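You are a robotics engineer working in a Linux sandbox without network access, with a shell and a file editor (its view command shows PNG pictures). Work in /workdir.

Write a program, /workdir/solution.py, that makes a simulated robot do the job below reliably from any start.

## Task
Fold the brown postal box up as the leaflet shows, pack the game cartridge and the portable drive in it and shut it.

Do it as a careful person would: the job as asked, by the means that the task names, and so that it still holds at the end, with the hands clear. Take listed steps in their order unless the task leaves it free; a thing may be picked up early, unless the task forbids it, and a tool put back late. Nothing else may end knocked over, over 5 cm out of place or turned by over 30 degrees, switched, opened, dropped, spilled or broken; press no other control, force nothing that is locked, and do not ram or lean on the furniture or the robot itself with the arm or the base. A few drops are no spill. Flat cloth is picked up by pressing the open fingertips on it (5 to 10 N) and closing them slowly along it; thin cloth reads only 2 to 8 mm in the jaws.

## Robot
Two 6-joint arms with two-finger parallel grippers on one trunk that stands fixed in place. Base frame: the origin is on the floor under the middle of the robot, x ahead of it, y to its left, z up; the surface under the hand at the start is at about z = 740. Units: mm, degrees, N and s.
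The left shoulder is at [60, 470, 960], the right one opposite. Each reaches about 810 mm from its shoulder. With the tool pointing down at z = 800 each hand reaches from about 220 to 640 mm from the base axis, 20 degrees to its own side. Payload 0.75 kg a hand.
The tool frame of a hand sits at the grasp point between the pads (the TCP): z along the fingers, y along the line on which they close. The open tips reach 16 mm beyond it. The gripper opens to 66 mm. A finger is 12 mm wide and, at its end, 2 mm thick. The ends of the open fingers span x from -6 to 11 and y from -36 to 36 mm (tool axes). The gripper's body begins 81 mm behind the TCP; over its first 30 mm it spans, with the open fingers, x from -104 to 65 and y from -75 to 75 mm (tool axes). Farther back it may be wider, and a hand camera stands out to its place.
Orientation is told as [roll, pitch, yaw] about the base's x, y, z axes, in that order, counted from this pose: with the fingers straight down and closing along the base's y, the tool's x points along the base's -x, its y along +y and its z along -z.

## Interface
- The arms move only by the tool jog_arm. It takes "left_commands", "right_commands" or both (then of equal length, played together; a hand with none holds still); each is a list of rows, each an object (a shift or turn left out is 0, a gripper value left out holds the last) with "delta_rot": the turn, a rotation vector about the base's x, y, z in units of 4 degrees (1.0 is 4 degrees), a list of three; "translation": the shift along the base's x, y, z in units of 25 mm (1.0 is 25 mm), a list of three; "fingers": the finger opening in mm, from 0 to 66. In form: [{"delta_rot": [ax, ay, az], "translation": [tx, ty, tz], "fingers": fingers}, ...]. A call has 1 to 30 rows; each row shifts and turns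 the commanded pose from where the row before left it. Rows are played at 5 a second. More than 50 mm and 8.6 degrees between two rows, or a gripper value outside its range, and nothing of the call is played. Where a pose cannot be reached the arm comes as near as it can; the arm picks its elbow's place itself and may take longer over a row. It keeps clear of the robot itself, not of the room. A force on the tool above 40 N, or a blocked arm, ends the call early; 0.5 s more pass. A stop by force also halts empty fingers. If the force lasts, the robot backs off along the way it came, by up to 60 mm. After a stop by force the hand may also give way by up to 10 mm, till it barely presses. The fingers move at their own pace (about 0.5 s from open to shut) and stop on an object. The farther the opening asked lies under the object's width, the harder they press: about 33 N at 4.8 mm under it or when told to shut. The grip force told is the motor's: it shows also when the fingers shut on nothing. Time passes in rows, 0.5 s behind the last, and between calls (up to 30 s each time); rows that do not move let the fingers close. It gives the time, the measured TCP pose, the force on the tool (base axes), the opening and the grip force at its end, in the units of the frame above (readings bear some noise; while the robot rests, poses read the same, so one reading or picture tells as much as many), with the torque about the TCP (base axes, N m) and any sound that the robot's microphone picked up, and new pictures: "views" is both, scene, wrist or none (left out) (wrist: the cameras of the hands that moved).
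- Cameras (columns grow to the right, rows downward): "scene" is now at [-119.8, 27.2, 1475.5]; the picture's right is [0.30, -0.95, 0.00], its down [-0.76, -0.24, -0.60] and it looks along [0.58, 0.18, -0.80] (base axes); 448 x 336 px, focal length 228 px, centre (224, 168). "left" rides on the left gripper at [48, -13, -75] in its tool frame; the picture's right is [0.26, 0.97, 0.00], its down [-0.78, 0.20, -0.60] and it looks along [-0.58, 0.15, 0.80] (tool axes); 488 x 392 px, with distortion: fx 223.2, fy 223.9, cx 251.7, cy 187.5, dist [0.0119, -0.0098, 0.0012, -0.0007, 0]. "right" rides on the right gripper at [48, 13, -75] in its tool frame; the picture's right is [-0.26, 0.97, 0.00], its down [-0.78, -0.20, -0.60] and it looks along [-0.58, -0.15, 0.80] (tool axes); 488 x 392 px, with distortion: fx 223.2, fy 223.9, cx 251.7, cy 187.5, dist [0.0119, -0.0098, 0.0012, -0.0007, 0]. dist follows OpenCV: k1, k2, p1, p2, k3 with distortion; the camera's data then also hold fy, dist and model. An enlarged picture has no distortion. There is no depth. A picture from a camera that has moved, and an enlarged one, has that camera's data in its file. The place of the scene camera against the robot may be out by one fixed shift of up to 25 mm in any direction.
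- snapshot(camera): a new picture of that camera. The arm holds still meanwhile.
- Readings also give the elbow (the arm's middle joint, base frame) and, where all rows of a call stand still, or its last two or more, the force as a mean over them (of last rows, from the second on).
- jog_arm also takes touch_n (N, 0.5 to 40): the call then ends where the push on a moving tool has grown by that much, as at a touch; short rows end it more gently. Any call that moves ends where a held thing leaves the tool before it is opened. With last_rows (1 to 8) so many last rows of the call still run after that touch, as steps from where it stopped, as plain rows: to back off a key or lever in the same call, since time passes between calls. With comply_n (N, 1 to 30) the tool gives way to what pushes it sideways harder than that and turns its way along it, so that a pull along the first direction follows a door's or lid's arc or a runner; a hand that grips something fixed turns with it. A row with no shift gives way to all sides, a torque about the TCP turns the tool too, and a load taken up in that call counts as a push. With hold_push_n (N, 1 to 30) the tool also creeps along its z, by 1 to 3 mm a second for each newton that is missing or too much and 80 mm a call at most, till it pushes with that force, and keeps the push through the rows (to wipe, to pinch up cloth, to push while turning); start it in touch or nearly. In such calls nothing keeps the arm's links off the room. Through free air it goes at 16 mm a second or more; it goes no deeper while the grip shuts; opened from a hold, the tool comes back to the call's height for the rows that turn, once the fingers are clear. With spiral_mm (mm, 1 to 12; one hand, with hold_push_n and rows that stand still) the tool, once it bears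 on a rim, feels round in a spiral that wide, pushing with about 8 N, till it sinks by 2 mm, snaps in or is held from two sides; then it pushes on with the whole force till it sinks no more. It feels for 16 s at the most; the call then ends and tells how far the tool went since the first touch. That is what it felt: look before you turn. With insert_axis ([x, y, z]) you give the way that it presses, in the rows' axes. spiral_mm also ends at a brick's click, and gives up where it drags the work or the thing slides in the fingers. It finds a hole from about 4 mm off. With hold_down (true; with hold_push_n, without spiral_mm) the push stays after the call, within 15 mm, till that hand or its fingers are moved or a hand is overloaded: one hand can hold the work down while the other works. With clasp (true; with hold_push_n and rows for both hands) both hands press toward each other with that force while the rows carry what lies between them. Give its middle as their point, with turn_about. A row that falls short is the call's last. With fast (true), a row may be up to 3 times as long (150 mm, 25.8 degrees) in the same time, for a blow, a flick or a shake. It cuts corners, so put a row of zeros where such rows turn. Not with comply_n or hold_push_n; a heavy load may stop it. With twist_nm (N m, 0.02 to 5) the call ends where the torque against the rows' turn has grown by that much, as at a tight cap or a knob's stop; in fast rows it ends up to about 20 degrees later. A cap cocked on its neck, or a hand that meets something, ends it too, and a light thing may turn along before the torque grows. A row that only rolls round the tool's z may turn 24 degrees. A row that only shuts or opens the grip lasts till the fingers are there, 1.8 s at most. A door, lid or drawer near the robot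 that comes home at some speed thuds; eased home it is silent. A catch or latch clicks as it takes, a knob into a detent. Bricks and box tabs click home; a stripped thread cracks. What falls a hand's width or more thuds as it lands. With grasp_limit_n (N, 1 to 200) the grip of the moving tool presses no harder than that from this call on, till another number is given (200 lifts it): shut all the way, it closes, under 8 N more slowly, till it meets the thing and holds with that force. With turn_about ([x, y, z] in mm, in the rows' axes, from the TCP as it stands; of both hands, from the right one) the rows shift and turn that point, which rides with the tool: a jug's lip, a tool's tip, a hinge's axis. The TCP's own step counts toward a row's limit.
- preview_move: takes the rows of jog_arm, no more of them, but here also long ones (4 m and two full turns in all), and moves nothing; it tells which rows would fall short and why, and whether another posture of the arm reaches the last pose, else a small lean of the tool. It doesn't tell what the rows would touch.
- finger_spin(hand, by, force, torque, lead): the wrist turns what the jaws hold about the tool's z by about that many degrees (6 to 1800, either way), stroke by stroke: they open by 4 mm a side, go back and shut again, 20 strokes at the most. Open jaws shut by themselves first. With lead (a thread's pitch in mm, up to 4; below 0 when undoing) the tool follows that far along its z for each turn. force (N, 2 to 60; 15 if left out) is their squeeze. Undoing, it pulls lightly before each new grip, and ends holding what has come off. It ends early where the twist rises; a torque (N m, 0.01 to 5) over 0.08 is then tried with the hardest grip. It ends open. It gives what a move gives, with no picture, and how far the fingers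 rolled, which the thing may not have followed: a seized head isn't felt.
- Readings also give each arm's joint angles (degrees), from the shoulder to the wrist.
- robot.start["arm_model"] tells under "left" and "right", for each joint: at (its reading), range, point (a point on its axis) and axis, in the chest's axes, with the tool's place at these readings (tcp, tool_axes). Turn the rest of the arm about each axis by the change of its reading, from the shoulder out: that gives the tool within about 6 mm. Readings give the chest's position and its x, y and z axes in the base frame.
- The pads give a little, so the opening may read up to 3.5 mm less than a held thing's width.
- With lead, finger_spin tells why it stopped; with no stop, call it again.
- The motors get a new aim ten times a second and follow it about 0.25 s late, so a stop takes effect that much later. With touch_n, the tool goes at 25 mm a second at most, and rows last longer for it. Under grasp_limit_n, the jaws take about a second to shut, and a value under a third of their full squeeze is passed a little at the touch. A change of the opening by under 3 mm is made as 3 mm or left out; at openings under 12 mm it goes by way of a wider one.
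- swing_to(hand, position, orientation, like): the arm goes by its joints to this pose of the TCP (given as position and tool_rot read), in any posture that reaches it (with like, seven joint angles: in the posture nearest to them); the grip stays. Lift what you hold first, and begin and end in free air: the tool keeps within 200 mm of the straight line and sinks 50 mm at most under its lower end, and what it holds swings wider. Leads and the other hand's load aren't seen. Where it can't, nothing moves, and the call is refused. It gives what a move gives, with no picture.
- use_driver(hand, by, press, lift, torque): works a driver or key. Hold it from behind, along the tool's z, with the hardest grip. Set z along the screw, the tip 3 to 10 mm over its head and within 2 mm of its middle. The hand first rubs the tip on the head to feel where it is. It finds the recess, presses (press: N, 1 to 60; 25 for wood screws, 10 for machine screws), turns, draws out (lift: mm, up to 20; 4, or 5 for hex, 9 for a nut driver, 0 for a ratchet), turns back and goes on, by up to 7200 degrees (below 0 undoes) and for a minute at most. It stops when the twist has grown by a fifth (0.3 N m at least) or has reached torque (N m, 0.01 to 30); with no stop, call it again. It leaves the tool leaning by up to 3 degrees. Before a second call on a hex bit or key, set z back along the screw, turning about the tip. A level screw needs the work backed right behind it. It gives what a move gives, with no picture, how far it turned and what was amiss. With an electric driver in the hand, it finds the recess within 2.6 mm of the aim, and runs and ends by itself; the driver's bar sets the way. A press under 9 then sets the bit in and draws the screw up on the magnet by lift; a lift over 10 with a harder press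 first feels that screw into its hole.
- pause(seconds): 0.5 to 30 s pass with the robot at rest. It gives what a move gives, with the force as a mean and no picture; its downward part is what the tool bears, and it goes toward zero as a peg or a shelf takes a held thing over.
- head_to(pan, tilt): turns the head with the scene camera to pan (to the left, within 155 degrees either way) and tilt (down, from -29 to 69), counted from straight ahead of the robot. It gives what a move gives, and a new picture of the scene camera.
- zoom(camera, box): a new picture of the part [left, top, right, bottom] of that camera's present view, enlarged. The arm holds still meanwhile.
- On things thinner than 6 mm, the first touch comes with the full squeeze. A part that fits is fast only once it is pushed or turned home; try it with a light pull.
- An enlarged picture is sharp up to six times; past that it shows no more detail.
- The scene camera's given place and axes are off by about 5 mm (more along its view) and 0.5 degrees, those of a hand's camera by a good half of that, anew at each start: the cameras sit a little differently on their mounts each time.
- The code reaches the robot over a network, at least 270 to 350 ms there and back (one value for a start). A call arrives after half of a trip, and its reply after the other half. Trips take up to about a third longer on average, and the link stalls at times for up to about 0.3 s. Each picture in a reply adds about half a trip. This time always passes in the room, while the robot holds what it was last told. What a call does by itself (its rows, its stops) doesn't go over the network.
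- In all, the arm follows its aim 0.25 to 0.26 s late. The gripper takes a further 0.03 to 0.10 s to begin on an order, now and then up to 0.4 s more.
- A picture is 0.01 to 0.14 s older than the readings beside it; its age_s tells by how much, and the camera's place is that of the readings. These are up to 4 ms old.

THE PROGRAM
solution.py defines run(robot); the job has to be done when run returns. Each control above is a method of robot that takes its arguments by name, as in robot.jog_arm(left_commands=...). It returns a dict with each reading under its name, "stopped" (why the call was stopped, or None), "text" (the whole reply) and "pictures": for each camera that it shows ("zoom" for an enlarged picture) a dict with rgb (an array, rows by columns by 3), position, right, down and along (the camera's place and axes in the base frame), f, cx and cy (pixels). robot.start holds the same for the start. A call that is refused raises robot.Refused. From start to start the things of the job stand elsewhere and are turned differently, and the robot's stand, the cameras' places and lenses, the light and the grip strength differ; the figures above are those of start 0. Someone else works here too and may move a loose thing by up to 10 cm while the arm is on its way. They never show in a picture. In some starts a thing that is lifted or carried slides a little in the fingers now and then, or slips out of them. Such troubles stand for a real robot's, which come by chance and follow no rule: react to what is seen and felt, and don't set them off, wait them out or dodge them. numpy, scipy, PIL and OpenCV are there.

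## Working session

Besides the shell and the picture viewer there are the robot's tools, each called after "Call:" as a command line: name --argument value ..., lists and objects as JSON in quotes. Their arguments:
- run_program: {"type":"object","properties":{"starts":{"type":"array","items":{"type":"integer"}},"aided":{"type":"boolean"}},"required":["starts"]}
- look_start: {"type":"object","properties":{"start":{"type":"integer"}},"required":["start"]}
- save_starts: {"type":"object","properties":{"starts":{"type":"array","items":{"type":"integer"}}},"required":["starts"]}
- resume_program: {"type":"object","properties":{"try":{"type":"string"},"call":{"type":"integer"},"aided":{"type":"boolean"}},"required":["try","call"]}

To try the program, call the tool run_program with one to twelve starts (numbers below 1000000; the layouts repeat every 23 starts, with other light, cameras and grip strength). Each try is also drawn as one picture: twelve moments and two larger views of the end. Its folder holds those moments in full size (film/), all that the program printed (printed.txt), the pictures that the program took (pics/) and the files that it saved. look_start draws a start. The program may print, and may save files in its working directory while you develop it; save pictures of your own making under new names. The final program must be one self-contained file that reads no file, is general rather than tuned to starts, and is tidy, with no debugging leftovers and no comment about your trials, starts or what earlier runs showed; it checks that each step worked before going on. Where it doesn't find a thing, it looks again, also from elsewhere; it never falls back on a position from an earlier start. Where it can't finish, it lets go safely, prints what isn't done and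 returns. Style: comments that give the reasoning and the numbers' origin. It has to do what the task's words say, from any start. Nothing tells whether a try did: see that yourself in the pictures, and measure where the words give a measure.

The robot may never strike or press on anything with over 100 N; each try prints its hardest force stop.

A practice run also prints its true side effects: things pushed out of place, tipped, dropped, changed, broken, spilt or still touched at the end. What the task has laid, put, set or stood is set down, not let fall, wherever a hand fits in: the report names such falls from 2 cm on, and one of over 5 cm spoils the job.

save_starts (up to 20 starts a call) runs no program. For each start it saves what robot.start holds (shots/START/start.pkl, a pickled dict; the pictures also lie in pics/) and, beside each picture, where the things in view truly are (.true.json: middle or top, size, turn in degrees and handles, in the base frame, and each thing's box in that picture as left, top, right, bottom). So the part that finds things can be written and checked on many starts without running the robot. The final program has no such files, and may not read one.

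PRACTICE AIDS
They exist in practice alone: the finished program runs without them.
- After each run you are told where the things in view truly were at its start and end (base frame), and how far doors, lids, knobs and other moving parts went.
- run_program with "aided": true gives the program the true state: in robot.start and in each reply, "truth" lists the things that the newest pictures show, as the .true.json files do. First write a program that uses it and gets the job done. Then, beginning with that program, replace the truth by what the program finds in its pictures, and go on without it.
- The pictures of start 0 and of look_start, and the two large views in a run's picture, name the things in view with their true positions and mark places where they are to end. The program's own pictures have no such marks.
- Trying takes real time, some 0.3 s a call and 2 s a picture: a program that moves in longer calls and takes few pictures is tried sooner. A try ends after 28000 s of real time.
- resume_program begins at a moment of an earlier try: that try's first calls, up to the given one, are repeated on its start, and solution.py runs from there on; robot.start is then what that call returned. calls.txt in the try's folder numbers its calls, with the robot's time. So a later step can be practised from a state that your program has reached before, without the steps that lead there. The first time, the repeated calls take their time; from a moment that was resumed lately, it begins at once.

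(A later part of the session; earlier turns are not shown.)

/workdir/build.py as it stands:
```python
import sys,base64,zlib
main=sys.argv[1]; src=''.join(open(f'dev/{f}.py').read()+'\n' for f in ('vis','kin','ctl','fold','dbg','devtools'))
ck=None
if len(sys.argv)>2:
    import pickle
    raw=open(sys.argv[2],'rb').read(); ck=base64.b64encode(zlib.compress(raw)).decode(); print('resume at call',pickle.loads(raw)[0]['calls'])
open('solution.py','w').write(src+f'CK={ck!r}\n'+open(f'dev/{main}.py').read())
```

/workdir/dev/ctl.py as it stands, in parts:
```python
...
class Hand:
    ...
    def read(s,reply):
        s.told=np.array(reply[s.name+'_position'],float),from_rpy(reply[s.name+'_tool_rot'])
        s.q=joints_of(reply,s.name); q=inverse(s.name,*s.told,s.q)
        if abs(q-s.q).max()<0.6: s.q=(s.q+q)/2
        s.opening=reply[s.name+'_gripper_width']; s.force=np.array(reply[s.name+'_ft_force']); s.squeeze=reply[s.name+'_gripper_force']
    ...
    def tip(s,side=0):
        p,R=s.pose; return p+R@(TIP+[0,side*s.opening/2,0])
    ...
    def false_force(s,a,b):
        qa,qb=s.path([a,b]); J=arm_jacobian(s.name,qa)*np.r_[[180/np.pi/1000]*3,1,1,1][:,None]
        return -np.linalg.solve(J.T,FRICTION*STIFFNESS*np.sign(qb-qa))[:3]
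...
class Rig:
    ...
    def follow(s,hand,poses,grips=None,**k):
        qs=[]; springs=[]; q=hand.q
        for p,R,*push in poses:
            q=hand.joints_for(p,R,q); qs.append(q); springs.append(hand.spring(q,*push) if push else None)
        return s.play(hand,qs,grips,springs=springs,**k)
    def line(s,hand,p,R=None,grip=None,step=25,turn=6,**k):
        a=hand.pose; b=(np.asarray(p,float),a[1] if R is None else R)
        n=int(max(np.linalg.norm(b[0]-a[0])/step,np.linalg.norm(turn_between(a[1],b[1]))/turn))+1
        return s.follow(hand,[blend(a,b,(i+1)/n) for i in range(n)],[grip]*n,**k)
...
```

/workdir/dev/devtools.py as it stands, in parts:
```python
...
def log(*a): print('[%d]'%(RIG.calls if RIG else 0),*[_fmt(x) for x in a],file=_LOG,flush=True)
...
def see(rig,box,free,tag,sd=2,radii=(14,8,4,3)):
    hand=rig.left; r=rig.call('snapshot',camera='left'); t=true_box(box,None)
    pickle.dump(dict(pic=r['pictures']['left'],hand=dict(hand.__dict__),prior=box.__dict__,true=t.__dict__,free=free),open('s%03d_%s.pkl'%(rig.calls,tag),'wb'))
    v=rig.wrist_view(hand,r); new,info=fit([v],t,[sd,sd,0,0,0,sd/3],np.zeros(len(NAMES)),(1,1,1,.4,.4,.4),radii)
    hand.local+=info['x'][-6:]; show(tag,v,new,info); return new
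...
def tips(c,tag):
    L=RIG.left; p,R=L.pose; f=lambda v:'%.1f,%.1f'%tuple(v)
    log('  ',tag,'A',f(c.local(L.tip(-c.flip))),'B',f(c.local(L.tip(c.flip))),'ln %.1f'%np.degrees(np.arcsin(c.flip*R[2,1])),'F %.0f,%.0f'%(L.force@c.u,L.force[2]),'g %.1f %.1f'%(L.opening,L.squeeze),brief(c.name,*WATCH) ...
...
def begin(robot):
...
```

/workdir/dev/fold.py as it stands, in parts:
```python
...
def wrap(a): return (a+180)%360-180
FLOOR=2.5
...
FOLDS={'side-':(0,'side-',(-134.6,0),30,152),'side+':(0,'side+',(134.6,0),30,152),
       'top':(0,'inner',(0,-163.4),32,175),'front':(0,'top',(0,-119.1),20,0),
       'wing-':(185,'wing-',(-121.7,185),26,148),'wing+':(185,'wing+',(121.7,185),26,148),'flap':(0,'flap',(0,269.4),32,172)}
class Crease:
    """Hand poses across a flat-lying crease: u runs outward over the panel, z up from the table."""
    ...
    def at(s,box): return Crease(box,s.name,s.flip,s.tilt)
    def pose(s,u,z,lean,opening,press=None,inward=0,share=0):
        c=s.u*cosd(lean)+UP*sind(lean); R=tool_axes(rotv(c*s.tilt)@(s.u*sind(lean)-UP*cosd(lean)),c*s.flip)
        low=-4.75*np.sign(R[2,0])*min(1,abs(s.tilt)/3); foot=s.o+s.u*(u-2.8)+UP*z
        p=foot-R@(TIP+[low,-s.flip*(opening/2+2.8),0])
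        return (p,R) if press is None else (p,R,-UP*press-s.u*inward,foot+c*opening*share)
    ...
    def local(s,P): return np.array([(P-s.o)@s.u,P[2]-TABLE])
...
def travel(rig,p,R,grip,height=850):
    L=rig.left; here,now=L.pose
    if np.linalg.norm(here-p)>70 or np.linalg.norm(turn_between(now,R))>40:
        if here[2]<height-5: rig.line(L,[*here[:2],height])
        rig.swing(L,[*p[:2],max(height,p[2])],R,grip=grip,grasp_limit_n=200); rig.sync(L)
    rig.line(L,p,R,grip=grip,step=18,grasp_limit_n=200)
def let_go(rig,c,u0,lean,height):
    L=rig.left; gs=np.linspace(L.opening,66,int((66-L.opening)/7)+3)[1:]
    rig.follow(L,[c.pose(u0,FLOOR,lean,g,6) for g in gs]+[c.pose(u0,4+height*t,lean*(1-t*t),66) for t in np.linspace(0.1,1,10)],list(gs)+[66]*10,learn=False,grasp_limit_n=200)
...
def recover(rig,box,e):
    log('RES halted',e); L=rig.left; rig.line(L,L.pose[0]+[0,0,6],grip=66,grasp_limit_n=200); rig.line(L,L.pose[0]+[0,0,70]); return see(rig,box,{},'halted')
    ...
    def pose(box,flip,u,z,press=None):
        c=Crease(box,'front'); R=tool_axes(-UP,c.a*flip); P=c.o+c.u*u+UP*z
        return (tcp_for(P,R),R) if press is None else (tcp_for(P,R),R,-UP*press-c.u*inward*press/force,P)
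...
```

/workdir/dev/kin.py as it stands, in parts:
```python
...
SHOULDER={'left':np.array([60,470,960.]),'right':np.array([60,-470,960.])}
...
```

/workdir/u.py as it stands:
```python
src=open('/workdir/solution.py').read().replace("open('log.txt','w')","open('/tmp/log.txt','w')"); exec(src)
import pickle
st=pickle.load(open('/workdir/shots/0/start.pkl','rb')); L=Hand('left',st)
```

Call:
run_program --starts '[0,2,7,9,16,19]' --aided true

```text
start 0: the program ran to its end; ended at 957 s after 443 calls; force stops 1, the hardest at 40 N; side effects: none; picture: runs/052_start0/film.png
truly, at the start (base frame, mm): brown postal box middle [408.0, 292.0, 741.0], turned -29.0 degrees; game cartridge middle [351.0, 13.0, 748.0], turned 175.0 degrees; brown postal box inside top [409.0, 293.0, 743.0], turned -29.0 degrees; portable drive middle [458.0, 53.0, 748.0], turned 136.0 degrees; new stick module middle [439.0, -820.0, 775.0], turned -89.0 degrees; gamepad faceplate middle [445.0, -840.0, 776.0], turned -90.0 degrees; brown postal box back wall middle [451.0, 369.0, 741.0], turned to -0.0 degrees (shut 90.0, open 0.0); brown postal box left side middle [311.0, 345.0, 741.0], turned to -0.0 degrees (shut 90.0, open 0.0); modular gamepad shell middle [428.0, -840.0, 761.0], turned -90.0 degrees; brown postal box left back ear middle [353.0, 422.0, 741.0], turned to 0.0 degrees (shut 90.0, open 0.0); right stick module middle [439.0, -860.0, 775.0], turned -91.0 degrees; brown postal box front wall middle [366.0, 214.0, 741.0], turned to -0.0 degrees (shut 90.0, open 0.0); brown postal box lid middle [490.0, 442.0, 741.0], turned to -0.0 degrees (shut 90.0, open 0.0); brown postal box right side middle [505.0, 239.0, 741.0], turned to -0.0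 degrees (shut 90.0, open 0.0); brown postal box right back ear middle [547.0, 316.0, 741.0], turned to 0.0 degrees (shut 90.0, open 0.0); brown postal box left lid wing middle [404.0, 492.0, 741.0], turned to 0.0 degrees (shut 90.0, open 0.0)
truly, at the end (base frame, mm): brown postal box middle [396.0, 265.0, 741.0], turned -10.0 degrees; game cartridge middle [364.0, 274.0, 751.0], turned -99.0 degrees; brown postal box inside top [396.0, 267.0, 743.0], turned -10.0 degrees; portable drive middle [427.0, 259.0, 751.0], turned 79.0 degrees; brown postal box right side middle [485.0, 249.0, 765.0], turned to 78.6 degrees (shut 90.0, open 0.0); brown postal box right back ear middle [470.0, 314.0, 770.0], turned to 88.6 degrees (shut 90.0, open 0.0); brown postal box right front ear middle [446.0, 194.0, 771.0], turned to 89.2 degrees (shut 90.0, open 0.0); brown postal box front wall middle [380.0, 180.0, 749.0], turned to 18.5 degrees (shut 90.0, open 0.0); brown postal box left back ear middle [347.0, 336.0, 767.0], turned to 89.3 degrees (shut 90.0, open 0.0); brown postal box back wall middle [411.0, 352.0, 741.0], turned to 0.0 degrees (shut 90.0, open 0.0); brown postal box left front ear middle [326.0, 214.0, 767.0], turned to 86.0 degrees (shut 90.0, open 0.0); brown postal box inner wall middle [375.0, 152.0, 782.0], turned to 75.5 degrees (shut 90.0, open 0.0); brown postal box left side middle [309.0, 281.0, 766.0], turned to 86.8 degrees (shut 90.0, open 0.0); brown postal box wall top middle [375.0, 154.0, 758.0], turned to -1.3 degrees (shut 90.0, open 0.0); brown postal box right lid wing middle [509.0, 421.0, 759.0], turned to 85.2 degrees (shut 90.0, open 0.0); brown postal box lid middle [426.0, 434.0, 741.0], turned to -0.0 degrees (shut 90.0, open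 0.0)
truly, parts that move: brown postal box back wall turns from 90 (shut) to 0 (open) degrees: -0 at the start, -1.2 to 8.3 on the way, 0 at the end; brown postal box left side turns from 90 (shut) to 0 (open) degrees: -0 at the start, -0 to 145.9 on the way, 86.8 at the end; brown postal box left back ear turns from 90 (shut) to 0 (open) degrees: 0 at the start, -26.9 to 158 on the way, 89.3 at the end; brown postal box front wall turns from 90 (shut) to 0 (open) degrees: -0 at the start, -0.3 to 42.2 on the way, 18.5 at the end; brown postal box lid turns from 90 (shut) to 0 (open) degrees: -0 at the start, -0.7 to 6.9 on the way, -0 at the end; brown postal box right side turns from 90 (shut) to 0 (open) degrees: -0 at the start, -0 to 140 on the way, 78.6 at the end; brown postal box right back ear turns from 90 (shut) to 0 (open) degrees: 0 at the start, -11.3 to 157.1 on the way, 88.6 at the end; brown postal box left lid wing turns from 90 (shut) to 0 (open) degrees: 0 at the start, 0 to 150.6 on the way, 88.2 at the end
[443] HALT out of reach

start 2: the program ran to its end; ended at 884 s after 418 calls; force stops 1, the hardest at 40 N; side effects: none; picture: runs/052_start2/film.png
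truly, at the start (base frame, mm): brown postal box middle [459.0, 327.0, 741.0], turned 29.0 degrees; game cartridge middle [341.0, 6.0, 748.0], turned -138.0 degrees; brown postal box inside top [458.0, 328.0, 743.0], turned 29.0 degrees; portable drive middle [514.0, 60.0, 748.0], turned -163.0 degrees; video plug middle [430.0, -102.0, 745.0], turned -90.0 degrees; video lead middle [310.0, -130.0, 743.0]; brown postal box back wall middle [416.0, 404.0, 741.0], turned to -0.0 degrees (shut 90.0, open 0.0); video plug middle [430.0, -158.0, 745.0], turned -90.0 degrees; brown postal box lid middle [376.0, 476.0, 741.0], turned to -0.0 degrees (shut 90.0, open 0.0); brown postal box right back ear middle [513.0, 457.0, 741.0], turned to 0.0 degrees (shut 90.0, open 0.0); brown postal box left back ear middle [320.0, 350.0, 741.0], turned to 0.0 degrees (shut 90.0, open 0.0); brown postal box right lid wing middle [461.0, 527.0, 741.0], turned to 0.0 degrees (shut 90.0, open 0.0); brown postal box left lid wing middle [287.0, 430.0, 741.0], turned to 0.0 degrees (shut 90.0, open 0.0); brown postal box right side middle [556.0, 381.0, 741.0], turned to -0.0 degrees (shut 90.0, open 0.0); brown postal box left side middle [362.0, 273.0, 741.0], turned to -0.0 degrees (shut 90.0, open 0.0); brown postal box left front ear middle [406.0, 194.0, 741.0], turned to -0.0 degrees (shut 90.0, open 0.0)
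truly, at the end (base frame, mm): brown postal box middle [384.0, 318.0, 741.0], turned -51.0 degrees; game cartridge middle [341.0, 6.0, 748.0], turned -138.0 degrees; brown postal box inside top [386.0, 319.0, 743.0], turned -51.0 degrees; portable drive middle [514.0, 60.0, 748.0], turned -163.0 degrees; brown postal box lid flap middle [577.0, 476.0, 754.0], turned to 0.2 degrees (shut 90.0, open 0.0); brown postal box lid middle [517.0, 427.0, 749.0], turned to -0.3 degrees (shut 90.0, open 0.0); brown postal box right lid wing middle [570.0, 364.0, 767.0], turned to 87.5 degrees (shut 90.0, open 0.0); brown postal box back wall middle [453.0, 374.0, 743.0], turned to 4.0 degrees (shut 90.0, open 0.0); brown postal box right back ear middle [473.0, 308.0, 769.0], turned to 87.7 degrees (shut 90.0, open 0.0); brown postal box left back ear middle [392.0, 404.0, 768.0], turned to 90.9 degrees (shut 90.0, open 0.0); brown postal box right side middle [442.0, 248.0, 765.0], turned to 80.8 degrees (shut 90.0, open 0.0); brown postal box left side middle [328.0, 387.0, 766.0], turned to 85.0 degrees (shut 90.0, open 0.0); leaflet middle [736.0, 224.0, 873.0], turned -103.0 degrees; network lead middle [312.0, -263.0, 743.0]; network plug middle [434.0, -291.0, 746.0], turned -90.0 degrees; brown postal box inner wall middle [313.0, 259.0, 793.0], turned to 91.4 degrees (shut 90.0, open 0.0)
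truly, parts that move: brown postal box back wall turns from 90 (shut) to 0 (open) degrees: -0 at the start, -0.9 to 20 on the way, 4 at the end; brown postal box lid turns from 90 (shut) to 0 (open) degrees: -0 at the start, -1.7 to 9.9 on the way, -0.3 at the end; brown postal box right back ear turns from 90 (shut) to 0 (open) degrees: 0 at the start, -13.3 to 156.8 on the way, 87.7 at the end; brown postal box left back ear turns from 90 (shut) to 0 (open) degrees: 0 at the start, -20.8 to 158.5 on the way, 90.9 at the end; brown postal box right lid wing turns from 90 (shut) to 0 (open) degrees: 0 at the start, 0 to 149.1 on the way, 87.5 at the end; brown postal box left lid wing turns from 90 (shut) to 0 (open) degrees: 0 at the start, 0 to 155.1 on the way, 92 at the end; brown postal box right side turns from 90 (shut) to 0 (open) degrees: -0 at the start, -0 to 140.9 on the way, 80.8 at the end; brown postal box left side turns from 90 (shut) to 0 (open) degrees: -0 at the start, -0 to 143.6 on the way, 85 at the end
[418] HALT not raised

start 7: the program ran to its end; ended at 797 s after 371 calls; force stops 1, the hardest at 40 N; side effects: none; picture: runs/052_start7/film.png
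truly, at the start (base frame, mm): brown postal box middle [360.0, 288.0, 741.0], turned -62.0 degrees; game cartridge middle [339.0, -12.0, 748.0], turned 168.0 degrees; brown postal box inside top [361.0, 288.0, 743.0], turned -62.0 degrees; portable drive middle [506.0, 93.0, 748.0], turned -80.0 degrees; video plug middle [430.0, -102.0, 745.0], turned -90.0 degrees; video lead middle [310.0, -130.0, 743.0]; brown postal box right front ear middle [333.0, 148.0, 741.0], turned to -0.0 degrees (shut 90.0, open 0.0); video plug middle [430.0, -158.0, 745.0], turned -90.0 degrees; brown postal box right side middle [412.0, 190.0, 741.0], turned to 0.0 degrees (shut 90.0, open 0.0); brown postal box left back ear middle [385.0, 426.0, 741.0], turned to 0.0 degrees (shut 90.0, open 0.0); brown postal box left side middle [308.0, 385.0, 741.0], turned to 0.0 degrees (shut 90.0, open 0.0); network plug middle [434.0, -235.0, 746.0], turned -90.0 degrees; brown postal box inner wall middle [234.0, 220.0, 741.0], turned to -0.0 degrees (shut 90.0, open 0.0); brown postal box wall top middle [258.0, 233.0, 741.0], turned to -0.0 degrees (shut 90.0, open 0.0); brown postal box left lid wing middle [466.0, 457.0, 741.0], turned to 0.0 degrees (shut 90.0, open 0.0); brown postal box back wall middle [438.0, 329.0, 741.0], turned to -0.0 degrees (shut 90.0, open 0.0)
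truly, at the end (base frame, mm): brown postal box middle [390.0, 355.0, 741.0], turned -37.0 degrees; game cartridge middle [339.0, -12.0, 748.0], turned 168.0 degrees; brown postal box inside top [391.0, 356.0, 743.0], turned -37.0 degrees; portable drive middle [506.0, 93.0, 748.0], turned -80.0 degrees; brown postal box left lid wing middle [417.0, 551.0, 760.0], turned to 31.2 degrees (shut 90.0, open 0.0); brown postal box lid flap middle [540.0, 553.0, 757.0], turned to 0.6 degrees (shut 90.0, open 0.0); brown postal box lid middle [493.0, 491.0, 751.0], turned to -0.8 degrees (shut 90.0, open 0.0); brown postal box left back ear middle [379.0, 441.0, 767.0], turned to 86.6 degrees (shut 90.0, open 0.0); brown postal box back wall middle [443.0, 425.0, 744.0], turned to 5.4 degrees (shut 90.0, open 0.0); brown postal box left side middle [320.0, 408.0, 766.0], turned to 86.4 degrees (shut 90.0, open 0.0); brown postal box right back ear middle [476.0, 366.0, 768.0], turned to 89.5 degrees (shut 90.0, open 0.0); brown postal box right lid wing middle [574.0, 433.0, 751.0], turned to 0.4 degrees (shut 90.0, open 0.0); network lead middle [312.0, -263.0, 743.0]; network plug middle [434.0, -291.0, 746.0], turned -90.0 degrees; network plug middle [434.0, -235.0, 746.0], turned -90.0 degrees; brown postal box left front ear middle [306.0, 341.0, 767.0], turned to 87.5 degrees (shut 90.0, open 0.0)
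truly, parts that move: brown postal box right front ear turns from 90 (shut) to 0 (open) degrees: -0 at the start, -22.1 to 151.8 on the way, 89.1 at the end; brown postal box right side turns from 90 (shut) to 0 (open) degrees: 0 at the start, 0 to 144.1 on the way, 84.6 at the end; brown postal box left back ear turns from 90 (shut) to 0 (open) degrees: 0 at the start, -26.5 to 154.5 on the way, 86.6 at the end; brown postal box left side turns from 90 (shut) to 0 (open) degrees: 0 at the start, 0 to 145.6 on the way, 86.4 at the end; brown postal box inner wall turns from 90 (shut) to 0 (open) degrees: -0 at the start, -0 to 155 on the way, 92.7 at the end; brown postal box wall top turns from 90 (shut) to 0 (open) degrees: -0 at the start, -1.9 to 12.1 on the way, 1.5 at the end; brown postal box left lid wing turns from 90 (shut) to 0 (open) degrees: 0 at the start, 0 to 60.4 on the way, 31.2 at the end; brown postal box back wall turns from 90 (shut) to 0 (open) degrees: -0 at the start, -0.7 to 20.1 on the way, 5.4 at the end
[371] HALT not raised

start 9: the program ran to its end; ended at 113 s after 76 calls; force stops 7, the hardest at 47 N; side effects: none; picture: runs/052_start9/film.png
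truly, at the start (base frame, mm): brown postal box middle [366.0, 327.0, 741.0], turned -30.0 degrees; game cartridge middle [306.0, 44.0, 748.0], turned -159.0 degrees; brown postal box inside top [367.0, 328.0, 743.0], turned -30.0 degrees; portable drive middle [467.0, 59.0, 748.0], turned -46.0 degrees; brown postal box back wall middle [411.0, 403.0, 741.0], turned to -0.0 degrees (shut 90.0, open 0.0); brown postal box lid middle [453.0, 475.0, 741.0], turned to -0.0 degrees (shut 90.0, open 0.0); brown postal box left back ear middle [315.0, 458.0, 741.0], turned to 0.0 degrees (shut 90.0, open 0.0); brown postal box left lid wing middle [368.0, 527.0, 741.0], turned to 0.0 degrees (shut 90.0, open 0.0); brown postal box left side middle [271.0, 383.0, 741.0], turned to -0.0 degrees (shut 90.0, open 0.0); brown postal box right back ear middle [506.0, 347.0, 741.0], turned to 0.0 degrees (shut 90.0, open 0.0); brown postal box right lid wing middle [540.0, 427.0, 741.0], turned to 0.0 degrees (shut 90.0, open 0.0); brown postal box lid flap middle [492.0, 542.0, 741.0], turned to 0.0 degrees (shut 90.0, open 0.0); brown postal box right side middle [462.0, 271.0, 741.0], turned to -0.0 degrees (shut 90.0, open 0.0); brown postal box front wall middle [322.0, 250.0, 741.0], turned to -0.0 degrees (shut 90.0, open 0.0); brown postal box left front ear middle [226.0, 305.0, 741.0], turned to -0.0 degrees (shut 90.0, open 0.0); brown postal box wall top middle [308.0, 227.0, 741.0], turned to -0.0 degrees (shut 90.0, open 0.0)
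truly, at the end (base frame, mm): brown postal box middle [362.0, 327.0, 741.0], turned -31.0 degrees; game cartridge middle [306.0, 44.0, 748.0], turned -159.0 degrees; brown postal box inside top [363.0, 329.0, 743.0], turned -31.0 degrees; portable drive middle [467.0, 59.0, 748.0], turned -46.0 degrees; brown postal box left side middle [267.0, 384.0, 742.0], turned to 0.0 degrees (shut 90.0, open 0.0); brown postal box left back ear middle [313.0, 460.0, 742.0], turned to 0.0 degrees (shut 90.0, open 0.0); brown postal box left front ear middle [221.0, 307.0, 742.0], turned to -0.0 degrees (shut 90.0, open 0.0); brown postal box front wall middle [317.0, 252.0, 742.0], turned to 0.0 degrees (shut 90.0, open 0.0); brown postal box back wall middle [408.0, 403.0, 741.0], turned to 0.0 degrees (shut 90.0, open 0.0); brown postal box wall top middle [303.0, 228.0, 742.0], turned to 0.0 degrees (shut 90.0, open 0.0); brown postal box left lid wing middle [366.0, 528.0, 742.0], turned to 0.0 degrees (shut 90.0, open 0.0); brown postal box inner wall middle [289.0, 205.0, 742.0], turned to 0.0 degrees (shut 90.0, open 0.0); brown postal box lid middle [450.0, 474.0, 742.0], turned to 0.0 degrees (shut 90.0, open 0.0); brown postal box right side middle [457.0, 271.0, 741.0], turned to -0.0 degrees (shut 90.0, open 0.0); brown postal box right back ear middle [502.0, 346.0, 742.0], turned to 0.0 degrees (shut 90.0, open 0.0); brown postal box right front ear middle [411.0, 194.0, 742.0], turned to 0.0 degrees (shut 90.0, open 0.0)
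truly, parts that move: brown postal box back wall turns from 90 (shut) to 0 (open) degrees: -0 at the start, -0 to -0 on the way, 0 at the end; brown postal box lid turns from 90 (shut) to 0 (open) degrees: -0 at the start, -0 to -0 on the way, 0 at the end; brown postal box left back ear turns from 90 (shut) to 0 (open) degrees: 0 at the start, 0 to 0 on the way, 0 at the end; brown postal box left lid wing turns from 90 (shut) to 0 (open) degrees: 0 at the start, 0 to 0 on the way, 0 at the end; brown postal box left side turns from 90 (shut) to 0 (open) degrees: -0 at the start, -0 to -0 on the way, 0 at the end; brown postal box right back ear turns from 90 (shut) to 0 (open) degrees: 0 at the start, 0 to 0 on the way, 0 at the end; brown postal box right lid wing turns from 90 (shut) to 0 (open) degrees: 0 at the start, 0 to 0 on the way, 0 at the end; brown postal box lid flap turns from 90 (shut) to 0 (open) degrees: 0 at the start, 0 to 0 on the way, 0 at the end
[76] HALT not raised

start 16: the program ran to its end; ended at 783 s after 366 calls; force stops 1, the hardest at 43 N; side effects: none; picture: runs/052_start16/film.png
truly, at the start (base frame, mm): brown postal box middle [317.0, 251.0, 741.0], turned -84.0 degrees; game cartridge middle [335.0, 34.0, 748.0], turned -109.0 degrees; brown postal box inside top [319.0, 251.0, 743.0], turned -84.0 degrees; portable drive middle [608.0, 94.0, 748.0], turned 127.0 degrees; brown postal box left side middle [306.0, 361.0, 741.0], turned to 0.0 degrees (shut 90.0, open 0.0); brown postal box left back ear middle [394.0, 369.0, 741.0], turned to 0.0 degrees (shut 90.0, open 0.0); left lock ring middle [439.0, -820.0, 774.0], turned -90.0 degrees; new stick module middle [439.0, -820.0, 775.0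], turned -89.0 degrees; brown postal box left front ear middle [217.0, 352.0, 741.0], turned to -0.0 degrees (shut 90.0, open 0.0); brown postal box left lid wing middle [481.0, 367.0, 741.0], turned to 0.0 degrees (shut 90.0, open 0.0); gamepad faceplate middle [445.0, -840.0, 776.0], turned -90.0 degrees; modular gamepad shell middle [428.0, -840.0, 761.0], turned -90.0 degrees; right lock ring middle [439.0, -860.0, 774.0], turned -90.0 degrees; right stick module middle [439.0, -860.0, 775.0], turned -91.0 degrees; brown postal box back wall middle [405.0, 259.0, 741.0], turned to -0.0 degrees (shut 90.0, open 0.0); brown postal box front wall middle [229.0, 242.0, 741.0], turned to -0.0 degrees (shut 90.0, open 0.0)
truly, at the end (base frame, mm): brown postal box middle [382.0, 315.0, 741.0], turned -48.0 degrees; game cartridge middle [335.0, 34.0, 748.0], turned -109.0 degrees; brown postal box inside top [383.0, 316.0, 743.0], turned -48.0 degrees; portable drive middle [608.0, 94.0, 748.0], turned 127.0 degrees; brown postal box right lid wing middle [578.0, 356.0, 751.0], turned to 6.5 degrees (shut 90.0, open 0.0); brown postal box lid middle [509.0, 429.0, 749.0], turned to -0.3 degrees (shut 90.0, open 0.0); brown postal box lid flap middle [568.0, 481.0, 755.0], turned to 0.4 degrees (shut 90.0, open 0.0); brown postal box right back ear middle [470.0, 309.0, 769.0], turned to 87.6 degrees (shut 90.0, open 0.0); brown postal box back wall middle [448.0, 373.0, 743.0], turned to 4.2 degrees (shut 90.0, open 0.0); brown postal box left lid wing middle [456.0, 491.0, 767.0], turned to 90.7 degrees (shut 90.0, open 0.0); brown postal box right side middle [442.0, 248.0, 765.0], turned to 82.2 degrees (shut 90.0, open 0.0); brown postal box left back ear middle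 [387.0, 402.0, 768.0], turned to 87.7 degrees (shut 90.0, open 0.0); leaflet middle [823.0, 335.0, 873.0], turned -86.0 degrees; brown postal box inner wall middle [313.0, 253.0, 793.0], turned to 91.2 degrees (shut 90.0, open 0.0); network lead middle [312.0, -263.0, 743.0]; network plug middle [434.0, -291.0, 746.0], turned -90.0 degrees
truly, parts that move: brown postal box left side turns from 90 (shut) to 0 (open) degrees: 0 at the start, 0 to 144 on the way, 85.3 at the end; brown postal box left back ear turns from 90 (shut) to 0 (open) degrees: 0 at the start, -21.9 to 157.1 on the way, 87.7 at the end; brown postal box left front ear turns from 90 (shut) to 0 (open) degrees: -0 at the start, -21.9 to 149.6 on the way, 88.4 at the end; brown postal box left lid wing turns from 90 (shut) to 0 (open) degrees: 0 at the start, 0 to 154.1 on the way, 90.7 at the end; brown postal box back wall turns from 90 (shut) to 0 (open) degrees: -0 at the start, -1 to 20.5 on the way, 4.2 at the end; brown postal box front wall turns from 90 (shut) to 0 (open) degrees: -0 at the start, -0.2 to 89.1 on the way, 37.4 at the end; brown postal box lid turns from 90 (shut) to 0 (open) degrees: -0 at the start, -1.7 to 7.1 on the way, -0.3 at the end; brown postal box right side turns from 90 (shut) to 0 (open) degrees: 0 at the start, 0 to 142.7 on the way, 82.2 at the end
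[366] HALT not raised

start 19: the program ran to its end; ended at 222 s after 114 calls; force stops 0; side effects: none; picture: runs/052_start19/film.png
truly, at the start (base frame, mm): brown postal box middle [385.0, 303.0, 741.0], turned -111.0 degrees; game cartridge middle [275.0, 36.0, 748.0], turned -45.0 degrees; brown postal box inside top [386.0, 302.0, 743.0], turned -111.0 degrees; portable drive middle [410.0, 66.0, 748.0], turned -61.0 degrees; left lock ring middle [439.0, -820.0, 774.0], turned -90.0 degrees; new stick module middle [439.0, -820.0, 775.0], turned -89.0 degrees; gamepad faceplate middle [445.0, -840.0, 776.0], turned -90.0 degrees; modular gamepad shell middle [428.0, -840.0, 761.0], turned -90.0 degrees; right lock ring middle [439.0, -860.0, 774.0], turned -90.0 degrees; right stick module middle [439.0, -860.0, 775.0], turned -91.0 degrees; brown postal box left side middle [425.0, 406.0, 741.0], turned to 0.0 degrees (shut 90.0, open 0.0); network plug middle [434.0, -291.0, 746.0], turned -90.0 degrees; brown postal box left front ear middle [341.0, 439.0, 741.0], turned to -0.0 degrees (shut 90.0, open 0.0); brown postal box left back ear middle [507.0, 374.0, 741.0], turned to 0.0 degrees (shut 90.0, open 0.0); brown postal box front wall middle [303.0, 335.0, 741.0], turned to -0.0 degrees (shut 90.0, open 0.0); brown postal box back wall middle [467.0, 271.0, 741.0], turned to -0.0 degrees (shut 90.0, open 0.0)
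truly, at the end (base frame, mm): brown postal box middle [399.0, 313.0, 742.0], turned -88.0 degrees; game cartridge middle [275.0, 36.0, 748.0], turned -45.0 degrees; brown postal box inside top [401.0, 313.0, 743.0], turned -88.0 degrees; portable drive middle [412.0, 61.0, 748.0], turned -62.0 degrees; brown postal box right side middle [403.0, 208.0, 757.0], turned to 38.9 degrees (shut 90.0, open 0.0); brown postal box right front ear middle [313.0, 205.0, 757.0], turned to 0.7 degrees (shut 90.0, open 0.0); brown postal box right back ear middle [491.0, 211.0, 757.0], turned to 0.9 degrees (shut 90.0, open 0.0); brown postal box front wall middle [311.0, 310.0, 742.0], turned to 0.1 degrees (shut 90.0, open 0.0); brown postal box back wall middle [488.0, 316.0, 742.0], turned to -0.0 degrees (shut 90.0, open 0.0); brown postal box wall top middle [284.0, 309.0, 742.0], turned to 0.1 degrees (shut 90.0, open 0.0); brown postal box right lid wing middle [577.0, 219.0, 742.0], turned to 0.7 degrees (shut 90.0, open 0.0); brown postal box inner wall middle [257.0, 308.0, 742.0], turned to 0.2 degrees (shut 90.0, open 0.0); brown postal box left side middle [396.0, 403.0, 765.0], turned to 82.0 degrees (shut 90.0, open 0.0); brown postal box lid middle [571.0, 319.0, 742.0], turned to 0.1 degrees (shut 90.0, open 0.0); brown postal box left front ear middle [306.0, 402.0, 765.0], turned to -4.4 degrees (shut 90.0, open 0.0); brown postal box left back ear middle [484.0, 408.0, 765.0], turned to -4.3 degrees (shut 90.0, open 0.0)
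truly, parts that move: brown postal box left side turns from 90 (shut) to 0 (open) degrees: 0 at the start, 0 to 142.6 on the way, 82 at the end; brown postal box left front ear turns from 90 (shut) to 0 (open) degrees: -0 at the start, -18 to -0 on the way, -4.4 at the end; brown postal box left back ear turns from 90 (shut) to 0 (open) degrees: 0 at the start, -18 to 0.1 on the way, -4.3 at the end; brown postal box front wall turns from 90 (shut) to 0 (open) degrees: -0 at the start, -0.8 to 0.6 on the way, 0.1 at the end; brown postal box back wall turns from 90 (shut) to 0 (open) degrees: -0 at the start, -0.7 to 0.4 on the way, -0 at the end; brown postal box wall top turns from 90 (shut) to 0 (open) degrees: -0 at the start, -0.2 to 0.2 on the way, 0.1 at the end; brown postal box inner wall turns from 90 (shut) to 0 (open) degrees: -0 at the start, -0 to 0.3 on the way, 0.2 at the end; brown postal box right side turns from 90 (shut) to 0 (open) degrees: 0 at the start, 0 to 74.5 on the way, 38.9 at the end
[114] HALT not raised
```

```bash
cd /workdir; for s in 0 2 7 9 16 19; do echo "== $s"; grep -hE "RES|SOUND" runs/052_start$s/log.txt | sed 's/RES //;s/stopped in row//;s/(left hand): the force on the tool passed its limit at//' | cut -c1-66 | awk '{printf "%s | ",$0} END{print ""}'; done; sed -n '/CHECKPOINT front/,/CHECKPOINT rolled/p' runs/052_start2/log.txt | sed 's/front ear/fe/g;s/back ear/be/g' | cut -c1-210
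```

```text
== 0
[19] halted  10  40 N (the readings are from after the stop); the  | [69] side+ S 14 tilt 0 LOST 45 51.2>18.6/0.1 rest 5.5 | [79] side+ S 17 tilt 0 HELD 45 50.9>43.5/14.3 rest 23.2 | [177] top S 14 tilt 0 HELD 45 53.4>45.4/11.7 rest 16.4 | [223] front S 14 tilt 0 HELD 45 59.2>52.5/12.5 rest 19.3 | [247] halted  7 (left hand): the held thing left the tool; the com | [250] front 24.00 -0.20 76.10 | [262] front 17.70 -1.20 78.30 | [274] front 18.00 -1.20 78.30 | [287] front 17.60 -1.50 74.90 | [311] wing- S 14 tilt 0 HELD 45 42.6>37.1/12.6 rest 21.3 | [334] wing+ S 14 tilt 0 HELD 45 42.2>36.5/11.4 rest 22.1 | [366] flap S 14 tilt 0 HELD 45 41.3>36.5/11.3 rest 21.4 | [372] halted  2 (left hand): the held thing left the tool; the com | 
== 2
[22] side- S 14 tilt 0 HELD 45 51.3>44.9/11.5 rest 20.5 | [61] side+ S 14 tilt 0 LOST 30 49.9>0.0/10.5 rest 0.2 | [70] side+ S 17 tilt 0 LOST 45 52.8>0.0/0.0 rest 1.1 | [79] side+ S 12 tilt 0 LOST 45 53.9>0.0/16.3 rest 3.5 | [89] side+ S 14 tilt 0 HELD 45 51.0>43.8/12.1 rest 22.5 | [179] top S 14 tilt 0 HELD 45 52.5>47.3/12.3 rest 16.1 | [215] front S 14 tilt 0 HELD 45 60.3>52.8/11.8 rest 19.2 | [253] front 45.20 0.70 89.90 | [265] front 46.00 1.50 90.20 | [276] front 35.90 -0.30 84.80 | [289] front 36.70 1.30 92.00 | [310] halted  10  40 N (the readings are from after the stop); the | [338] wing+ S 14 tilt 0 HELD 45 44.1>36.0/11.8 rest 25.8 | 
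== 7
[22] side- S 14 tilt 0 HELD 45 57.3>44.9/13.8 rest 22.2 | [62] side+ S 14 tilt 0 LOST 45 51.5>0.0/16.5 rest 0.2 | [71] side+ S 17 tilt 0 LOST 45 55.0>0.0/6.1 rest 0.1 | [80] side+ S 12 tilt 0 LOST 45 51.9>6.2/0.0 rest 4.6 | [90] side+ S 14 tilt 0 HELD 45 52.6>43.7/13.8 rest 23.9 | [180] top S 14 tilt -12 HELD 45 50.7>43.3/12.2 rest 15.9 | [231] front S 14 tilt 0 HELD 45 62.0>51.9/12.6 rest 18.9 | [263] halted  5  40 N (the readings are from after the stop); the  | [266] front 39.10 1.20 91.90 | [278] front 35.60 1.20 93.10 | [290] front 28.20 1.20 88.60 | [303] front 26.70 1.50 93.10 | [327] wing- S 14 tilt 0 HELD 45 45.6>37.4/12.2 rest 26.6 | [365] halted out of reach | [368] halted out of reach | 
== 9
[19] halted  1  46 N (the readings are from after the stop); the c | [28] halted  4  43 N (the readings are from after the stop); the c | [37] halted  4  45 N (the readings are from after the stop); the c | [46] halted  2  41 N (the readings are from after the stop); the c | [55] halted  4  45 N (the readings are from after the stop); the c | [64] halted  2  47 N (the readings are from after the stop); the c | [73] halted  2  41 N (the readings are from after the stop); the c | 
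== 16
[22] side- S 14 tilt 0 HELD 45 54.2>44.7/12.6 rest 21.3 | [62] side+ S 14 tilt 0 LOST 45 51.7>14.3/0.1 rest 2.9 | [72] side+ S 17 tilt 0 HELD 45 48.5>43.7/14.9 rest 23.2 | [162] top S 14 tilt 0 HELD 45 54.0>42.8/10.4 rest 15.6 | [198] front S 14 tilt 0 HELD 45 54.6>50.8/12.5 rest 20.9 | [236] front 44.60 0.70 88.20 | [248] front 49.30 0.70 88.50 | [259] front 38.30 1.50 83.90 | [272] front 37.40 -0.50 91.70 | [296] wing- S 14 tilt 0 HELD 45 45.4>37.8/12.0 rest 32.6 | [318] wing+ S 14 tilt 0 LOST 45 42.8>1.1/0.1 rest 15.0 | 
== 19
[22] side- S 14 tilt 0 HELD 45 50.2>45.1/11.5 rest 20.1 | [60] side+ S 14 tilt 0 LOST 45 49.1>12.6/0.1 rest 0.3 | [69] side+ S 17 tilt 0 LOST 45 52.3>7.6/0.0 rest 0.3 | [78] side+ S 12 tilt 0 LOST 45 52.1>20.8/0.1 rest 3.2 | [87] side+ S 14 tilt 0 LOST 45 52.7>22.5/0.1 rest 7.1 | [96] side+ S 17 tilt 0 LOST 45 42.2>0.0/8.4 rest 5.4 | [106] side+ S 12 tilt 0 HELD 45 50.6>44.9/9.3 rest 25.0 | 
[226] CHECKPOINT front 226
[231] see roll 436 0.64 [406.5 333.9] -0.2 | T (406,334,742,0,t0) inner=89.8 front=19.0 fe-=87.2 fe+=89.9 side-=85.6 side+=77.3 be-=91.1 be+=87.8 
[233]    push A -45.0,49.2 B 12.1,15.8 ln -30.3 F 9,-6 g 66.1 0.0 (407,366,745,0,t2) inner=89.7 front=18.9 top=0.7 fe-=87.2 fe+=89.9 side-=85.5 
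[235] see pushed 414 0.67 [408.3 365.7] 0.2 | T (408,365,742,0,t0) inner=89.7 front=19.1 fe-=87.2 fe+=89.9 side-=85.5 side+=77.3 be-=91.1 be+=87.8 
[237]    push A -39.4,50.8 B 18.0,18.0 ln -29.8 F 8,-6 g 66.1 0.0 (407,380,747,0,t4) inner=89.6 front=27.9 top=0.7 fe+=89.8 fe-=87.2 side-=85.4 
[239] see pushed 403 0.67 [408.4 379.6] 0.3 | T (408,379,741,0,t0) inner=89.6 front=21.0 fe+=89.8 fe-=87.2 side-=85.4 side+=77.3 be-=91.1 be+=87.8 
[241]    rise A -54.7,67.5 B -14.0,49.7 ln -23.7 F -5,2 g 44.4 0.3 (407,387,797,0,t20) front=30.3 fe+=89.5 top=1.3 inner=93.4 fe-=87.1 side-=85.1 
[242]    roll A -48.0,46.3 B -10.9,45.1 ln -1.9 F 5,-4 g 37.1 1.4 (407,387,776,0,t25) front=55.2 top=1.5 inner=90.1 fe+=89.4 fe-=87.0 side-=85.1 
[243]    roll A -43.4,31.4 B -8.0,30.4 ln -1.6 F -2,9 g 35.4 13.5 (407,384,763,0,t20) front=63.1 top=0.7 inner=87.8 fe+=89.4 fe-=87.0 side-=85.1 
[244]    roll A -40.0,22.7 B -3.2,21.6 ln -1.8 F -5,12 g 36.8 12.8 (409,381,757,1,t14) front=68.8 top=0.6 inner=85.3 fe+=89.4 fe-=87.0 side-=85.1 
[245]    squeeze A -38.2,22.8 B -1.4,21.9 ln -1.4 F -10,16 g 36.8 21.1 (409,379,757,1,t14) front=69.4 top=0.6 inner=84.9 fe+=89.4 fe-=87.0 side-=85.1 
[247]    squeeze A -37.0,22.7 B -0.2,21.9 ln -1.3 F -7,15 g 36.8 12.3 (410,378,757,1,t14) front=69.4 top=0.6 inner=84.9 fe+=89.4 fe-=87.0 side-=85.1 
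[248]    drag down A -26.0,1.0 B 9.7,0.6 ln -0.7 F 0,7 g 35.7 10.7 (399,374,741,-2,t0) front=81.6 top=-0.1 inner=84.3 fe+=89.3 fe-=88.4 side-=84.9 
[250]    squeeze A -21.5,11.7 B 13.6,11.7 ln 0.1 F -1,-6 g 35.1 19.5 (406,377,748,-1,t5) front=69.2 top=0.7 inner=91.4 fe+=89.3 fe-=88.1 side-=84.9 
[253] see rolled 199 0.72 [410.  380.4] -0.7 | T (410,379,741,-1,t0) inner=89.9 front=45.2 fe+=89.2 fe-=87.9 side-=84.9 side+=77.3 be-=91.0 be+=87.8 back=5.2 
[253] RES front 45.20 0.70 89.90
[257] see press 298 0.48 [410.9 380.1] -0.9 | T (410,379,741,-1,t0) inner=89.9 front=45.2 fe+=89.2 fe-=87.9 side-=84.9 side+=77.3 be-=91.0 back=5.2 
[260]    press [ 2.7 55.7] [ 8.8 -7.2  0.3] (408,379,741,-1,t0) top=2.7 inner=97.3 front=80.7 fe-=88.2 fe+=106.4 side-=84.9 
[261]    press [ 0.2 55.4] [ 2.3 -5.2 17.3] (408,379,741,-1,t0) top=2.8 inner=97.4 front=81.6 fe-=88.4 fe+=107.7 side-=84.9 
[262]    press [ 0.3 54.8] [ 2.  -7.2 33. ] (408,380,741,-1,t0) top=2.9 inner=98.7 front=81.3 fe-=88.3 fe+=107.5 side-=84.9 
[265] see pressed 280 0.42 [409.4 380.2] -1.3 | T (409,380,741,-1,t0) inner=90.2 front=46.0 fe+=90.2 fe-=88.2 side-=84.9 side+=81.7 be-=91.0 be+=87.8 back=5.2 
[265] RES front 46.00 1.50 90.20
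[269] see again 201 0.73 [408.3 381. ] -0.9 | T (409,380,741,-1,t0) inner=90.2 front=46.0 fe+=90.2 fe-=88.2 side+=81.7 side-=84.9 be+=87.8 be-=91.0 back=5.2 
[272]    squeeze A -3.7,18.4 B -3.7,18.4 ln 0.0 F -2,5 g 0.0 16.9 (409,378,741,-1,t0) inner=143.9 front=34.5 top=4.1 fe+=94.6 fe-=94.8 side-=84.1 
[273]    drag down A -9.2,1.2 B -9.2,1.2 ln -1.1 F -0,10 g 0.0 16.7 (408,374,741,-1,t0) front=36.0 fe-=88.2 inner=92.0 top=1.5 fe+=90.2 side-=83.7 
[276] see rolled 220 0.72 [411.2 354.4] -0.3 | T (412,355,741,0,t0) inner=84.8 fe-=87.8 fe+=89.9 front=35.9 side-=83.7 side+=81.3 be-=91.0 be+=87.8 back=4.3 
[276] RES front 35.90 -0.30 84.80
[281] see press 216 0.73 [411.7 354.6] -0.1 | T (412,355,741,0,t0) inner=84.8 front=35.9 fe-=87.8 fe+=89.9 side-=83.7 side+=81.3 be-=91.0 back=4.3 
[284]    press [-3.7 50.4] [ 8.5 -5.  -3.5] (412,358,741,-1,t0) inner=119.9 top=2.8 front=35.1 fe-=89.2 fe+=89.7 side-=83.7 
[285]    press [-16.2  43.1] [ 1.1 -1.8  4.3] (408,364,741,-2,t0) inner=128.7 front=38.6 top=3.9 fe-=98.7 fe+=98.2 side-=83.7 
[286]    press [-27.   27.9] [ 1.4 -2.   5.5] (403,374,741,-4,t0) inner=147.0 front=39.4 top=5.4 fe-=99.5 fe+=99.2 side-=83.3 
[289] see pressed 260 0.55 [413.5 363.7] -1.8 | T (413,364,741,-2,t0) inner=92.0 front=36.7 fe-=88.2 fe+=90.2 side-=82.5 side+=80.9 be-=91.0 be+=87.8 back=4.5 
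[289] RES front 36.70 1.30 92.00
[289] CHECKPOINT rolled 289
```

```bash
cd /workdir; for s in 2 7 19 9; do echo "== $s"; grep -hE " (down|close) A|RES" runs/052_start$s/log.txt | head -$([ $s = 9 ] && echo 4 || echo 15) | sed 's/RES //' | cut -c1-100; done
```

```text
== 2
[17]    down A -5.5,3.0 B 53.8,-0.6 ln -3.5 F 0,19 g 59.4 0.0 
[18]    close A 2.2,2.2 B 53.5,-0.6 ln -3.1 F 7,21 g 51.3 5.8 
[22] side- S 14 tilt 0 HELD 45 51.3>44.9/11.5 rest 20.5
[57]    down A -3.8,2.8 B 55.0,-0.5 ln -3.2 F -4,19 g 58.9 0.0 
[58]    close A -1.8,2.3 B 48.1,-0.5 ln -3.2 F 7,11 g 49.9 5.6 
[61] side+ S 14 tilt 0 LOST 30 49.9>0.0/10.5 rest 0.2
[66]    down A -5.7,2.7 B 53.4,-0.7 ln -3.2 F 0,22 g 59.2 0.0 
[67]    close A -2.9,2.4 B 49.9,-0.6 ln -3.2 F 7,13 g 52.8 2.9 
[70] side+ S 17 tilt 0 LOST 45 52.8>0.0/0.0 rest 1.1
[75]    down A -3.8,2.7 B 55.0,-0.5 ln -3.1 F -1,20 g 58.9 0.1 
[76]    close A -2.0,2.3 B 51.8,-0.7 ln -3.2 F 6,13 g 53.9 3.9 
[79] side+ S 12 tilt 0 LOST 45 53.9>0.0/16.3 rest 3.5
[84]    down A -4.7,1.9 B 54.4,-1.3 ln -3.1 F 3,20 g 59.2 0.0 
[85]    close A -3.6,2.2 B 47.3,-0.7 ln -3.3 F 6,12 g 51.0 6.0 
[89] side+ S 14 tilt 0 HELD 45 51.0>43.8/12.1 rest 22.5
== 7
[17]    down A -4.8,2.6 B 54.8,-0.6 ln -3.1 F 6,24 g 59.7 0.0 
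[18]    close A -2.3,2.1 B 54.9,-0.5 ln -2.6 F 13,27 g 57.3 5.1 
[22] side- S 14 tilt 0 HELD 45 57.3>44.9/13.8 rest 22.2
[58]    down A -4.0,3.0 B 55.6,-0.2 ln -3.1 F -4,18 g 59.7 0.0 
[59]    close A -1.7,2.8 B 49.7,-0.1 ln -3.2 F 7,11 g 51.5 3.9 
[62] side+ S 14 tilt 0 LOST 45 51.5>0.0/16.5 rest 0.2
[67]    down A -4.7,2.9 B 54.9,-0.3 ln -3.1 F 2,21 g 59.7 0.1 
[68]    close A -3.9,2.9 B 51.0,-0.2 ln -3.2 F 2,14 g 55.0 4.0 
[71] side+ S 17 tilt 0 LOST 45 55.0>0.0/6.1 rest 0.1
[76]    down A -5.5,3.5 B 53.3,-0.0 ln -3.4 F -2,20 g 58.9 0.1 
[77]    close A -2.4,3.2 B 49.4,0.1 ln -3.4 F 3,10 g 51.9 3.5 
[80] side+ S 12 tilt 0 LOST 45 51.9>6.2/0.0 rest 4.6
[85]    down A -6.2,2.9 B 52.6,-0.6 ln -3.3 F -2,21 g 58.9 0.0 
[86]    close A -3.9,2.5 B 48.6,-0.5 ln -3.3 F 6,11 g 52.6 5.0 
[90] side+ S 14 tilt 0 HELD 45 52.6>43.7/13.8 rest 23.9
== 19
[17]    down A -5.8,3.3 B 53.3,-0.2 ln -3.3 F -3,25 g 59.2 0.0 
[18]    close A 2.4,2.8 B 52.5,0.1 ln -3.0 F 5,20 g 50.2 5.2 
[22] side- S 14 tilt 0 HELD 45 50.2>45.1/11.5 rest 20.1
[56]    down A -5.5,3.9 B 53.0,0.2 ln -3.6 F -6,23 g 58.6 0.0 
[57]    close A 0.2,2.9 B 49.2,0.1 ln -3.3 F 3,14 g 49.1 7.1 
[60] side+ S 14 tilt 0 LOST 45 49.1>12.6/0.1 rest 0.3
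[65]    down A -5.1,3.2 B 54.3,-0.2 ln -3.3 F 2,19 g 59.4 0.1 
[66]    close A -3.1,2.9 B 49.1,-0.1 ln -3.3 F 5,13 g 52.3 8.9 
[69] side+ S 17 tilt 0 LOST 45 52.3>7.6/0.0 rest 0.3
[74]    down A -4.9,3.5 B 54.0,0.0 ln -3.3 F -2,22 g 59.0 0.1 
[75]    close A -4.2,3.2 B 47.8,0.1 ln -3.5 F 7,14 g 52.1 12.6 
[78] side+ S 12 tilt 0 LOST 45 52.1>20.8/0.1 rest 3.2
[83]    down A -5.5,3.8 B 53.6,0.4 ln -3.3 F -1,21 g 59.2 0.1 
[84]    close A -3.9,3.6 B 48.8,0.8 ln -3.0 F 8,13 g 52.7 8.6 
[87] side+ S 14 tilt 0 LOST 45 52.7>22.5/0.1 rest 7.1
== 9
[18]    down A -5.6,5.8 B 54.0,2.0 ln -3.7 F 4,36 g 59.7 0.0 
[19] halted stopped in row 1 (left hand): the force on the tool passed its limit at 46 N (the readin
[27]    down A -6.0,6.2 B 53.7,2.2 ln -3.8 F -2,31 g 59.8 0.1 
[28] halted stopped in row 4 (left hand): the force on the tool passed its limit at 43 N (the readin
```

```bash
cd /workdir; cat > dev/p4.py <<'E'
LIMIT=1100
def prise2(rig,box,name,S,ramp,N=21):
    L=rig.left; length=Crease(box,name).length; u0=-7; level=-np.degrees(3.4/(length-u0)); last=30
    ease,flip=max((L.ease([Crease(box,name,f).pose(u0,FLOOR,a,g) for a,g in zip(np.linspace(-3.5,last,4),(66,60,55,55))]+[Crease(box,name,f).pose(u0,60,0,66)]),f) for f in (1,-1))
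    if ease<1: log('SKIP',name); return box
    c=Crease(box,name,flip); g=min(66,length-u0+5); r=c.o-SHOULDER['left']; psi=wrap(np.degrees(np.arctan2(c.u[1],c.u[0])-np.arctan2(r[1],r[0])))
    if 65<abs(psi)<115 and name=='top': return box
    travel(rig,*c.pose(u0,30,level,g),g); box=see(rig,box,{name:5},'above'); c=c.at(box)
    for z in (17,9): rig.line(L,*c.pose(u0,z,level,g),step=5)
    rig.follow(L,[c.pose(u0,z,level,g,f,0,0.5) for z,f in ((5,0),(FLOOR,0),(FLOOR,3),(FLOOR,9))],learn=False); tips(c,'down')
    u0,floor=c.local(L.tip(-c.flip))-[0,0.6]; floor=min(floor,6); span=c.edge[0]-u0
    rig.follow(L,[c.pose(u0,floor,level,g,N-3,0,0.4)]+[c.pose(u0,floor,level,span,N-3,1,0.4)]*4,[None]+[0]*4,learn=False,grasp_limit_n=6.5); tips(c,'close')
    u0=c.local(L.tip(-c.flip))[0]; g=L.opening
    leans=np.r_[level,level+(30-level)*np.linspace(0,1,7)[1:]**1.3]; shares=np.r_[0.3,0*leans[1:]]; drags=ramp*np.array([0.25,0.55,0.8,1,1,1,1])
    ff=L.false_force(c.pose(u0,FLOOR,14,g),c.pose(u0,FLOOR,15,g))[2]
    rig.follow(L,[c.pose(u0-d,floor,a,g-3*max(a,0)/30,N-0.15*ff,1.5,share) for a,share,d in zip(leans,shares,drags)],[0]*len(leans),learn=False,grasp_limit_n=S); tips(c,'lift')
    o,sq,F=L.opening,L.squeeze,L.force[2]; held=sq>3 and o>length-14
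    let_go(rig,c,c.local(L.tip(-c.flip))[0],last,40); box[name]=15 if held else 2
    box=see(rig,box,{name:10},'prised'); log('RES',name,'ramp',ramp,'S',S,'psi %.0f r %.0f'%(abs(psi),np.hypot(*r[:2])),'HELD' if held else 'LOST','%.0f>%.0f F %.0f'%(g,o,F),'rest %.1f'%c.at(box).angle)
    return box
def run(robot):
    rig,ex=begin(robot); box=ex['box']; L=rig.left; k=int(box.p[0]*7+box.p[1]*3)
    for i,name in enumerate(('side+','side-','wing+','wing-','flap','top')):
        v=(k+i)%4
        if box.at(FOLDS[name][1],(*FOLDS[name][2],0))[1]>560: continue
        try: box=prise2(rig,box,name,(10,14)[v&1],(5,11)[v>>1])
        except Halted as e: box=recover(rig,box,name+str(e)[:20]+str(e)[72:80])
E
python3 build.py p4; python3 -c "exec(open('u.py').read())"
```

```text
(no output)
```

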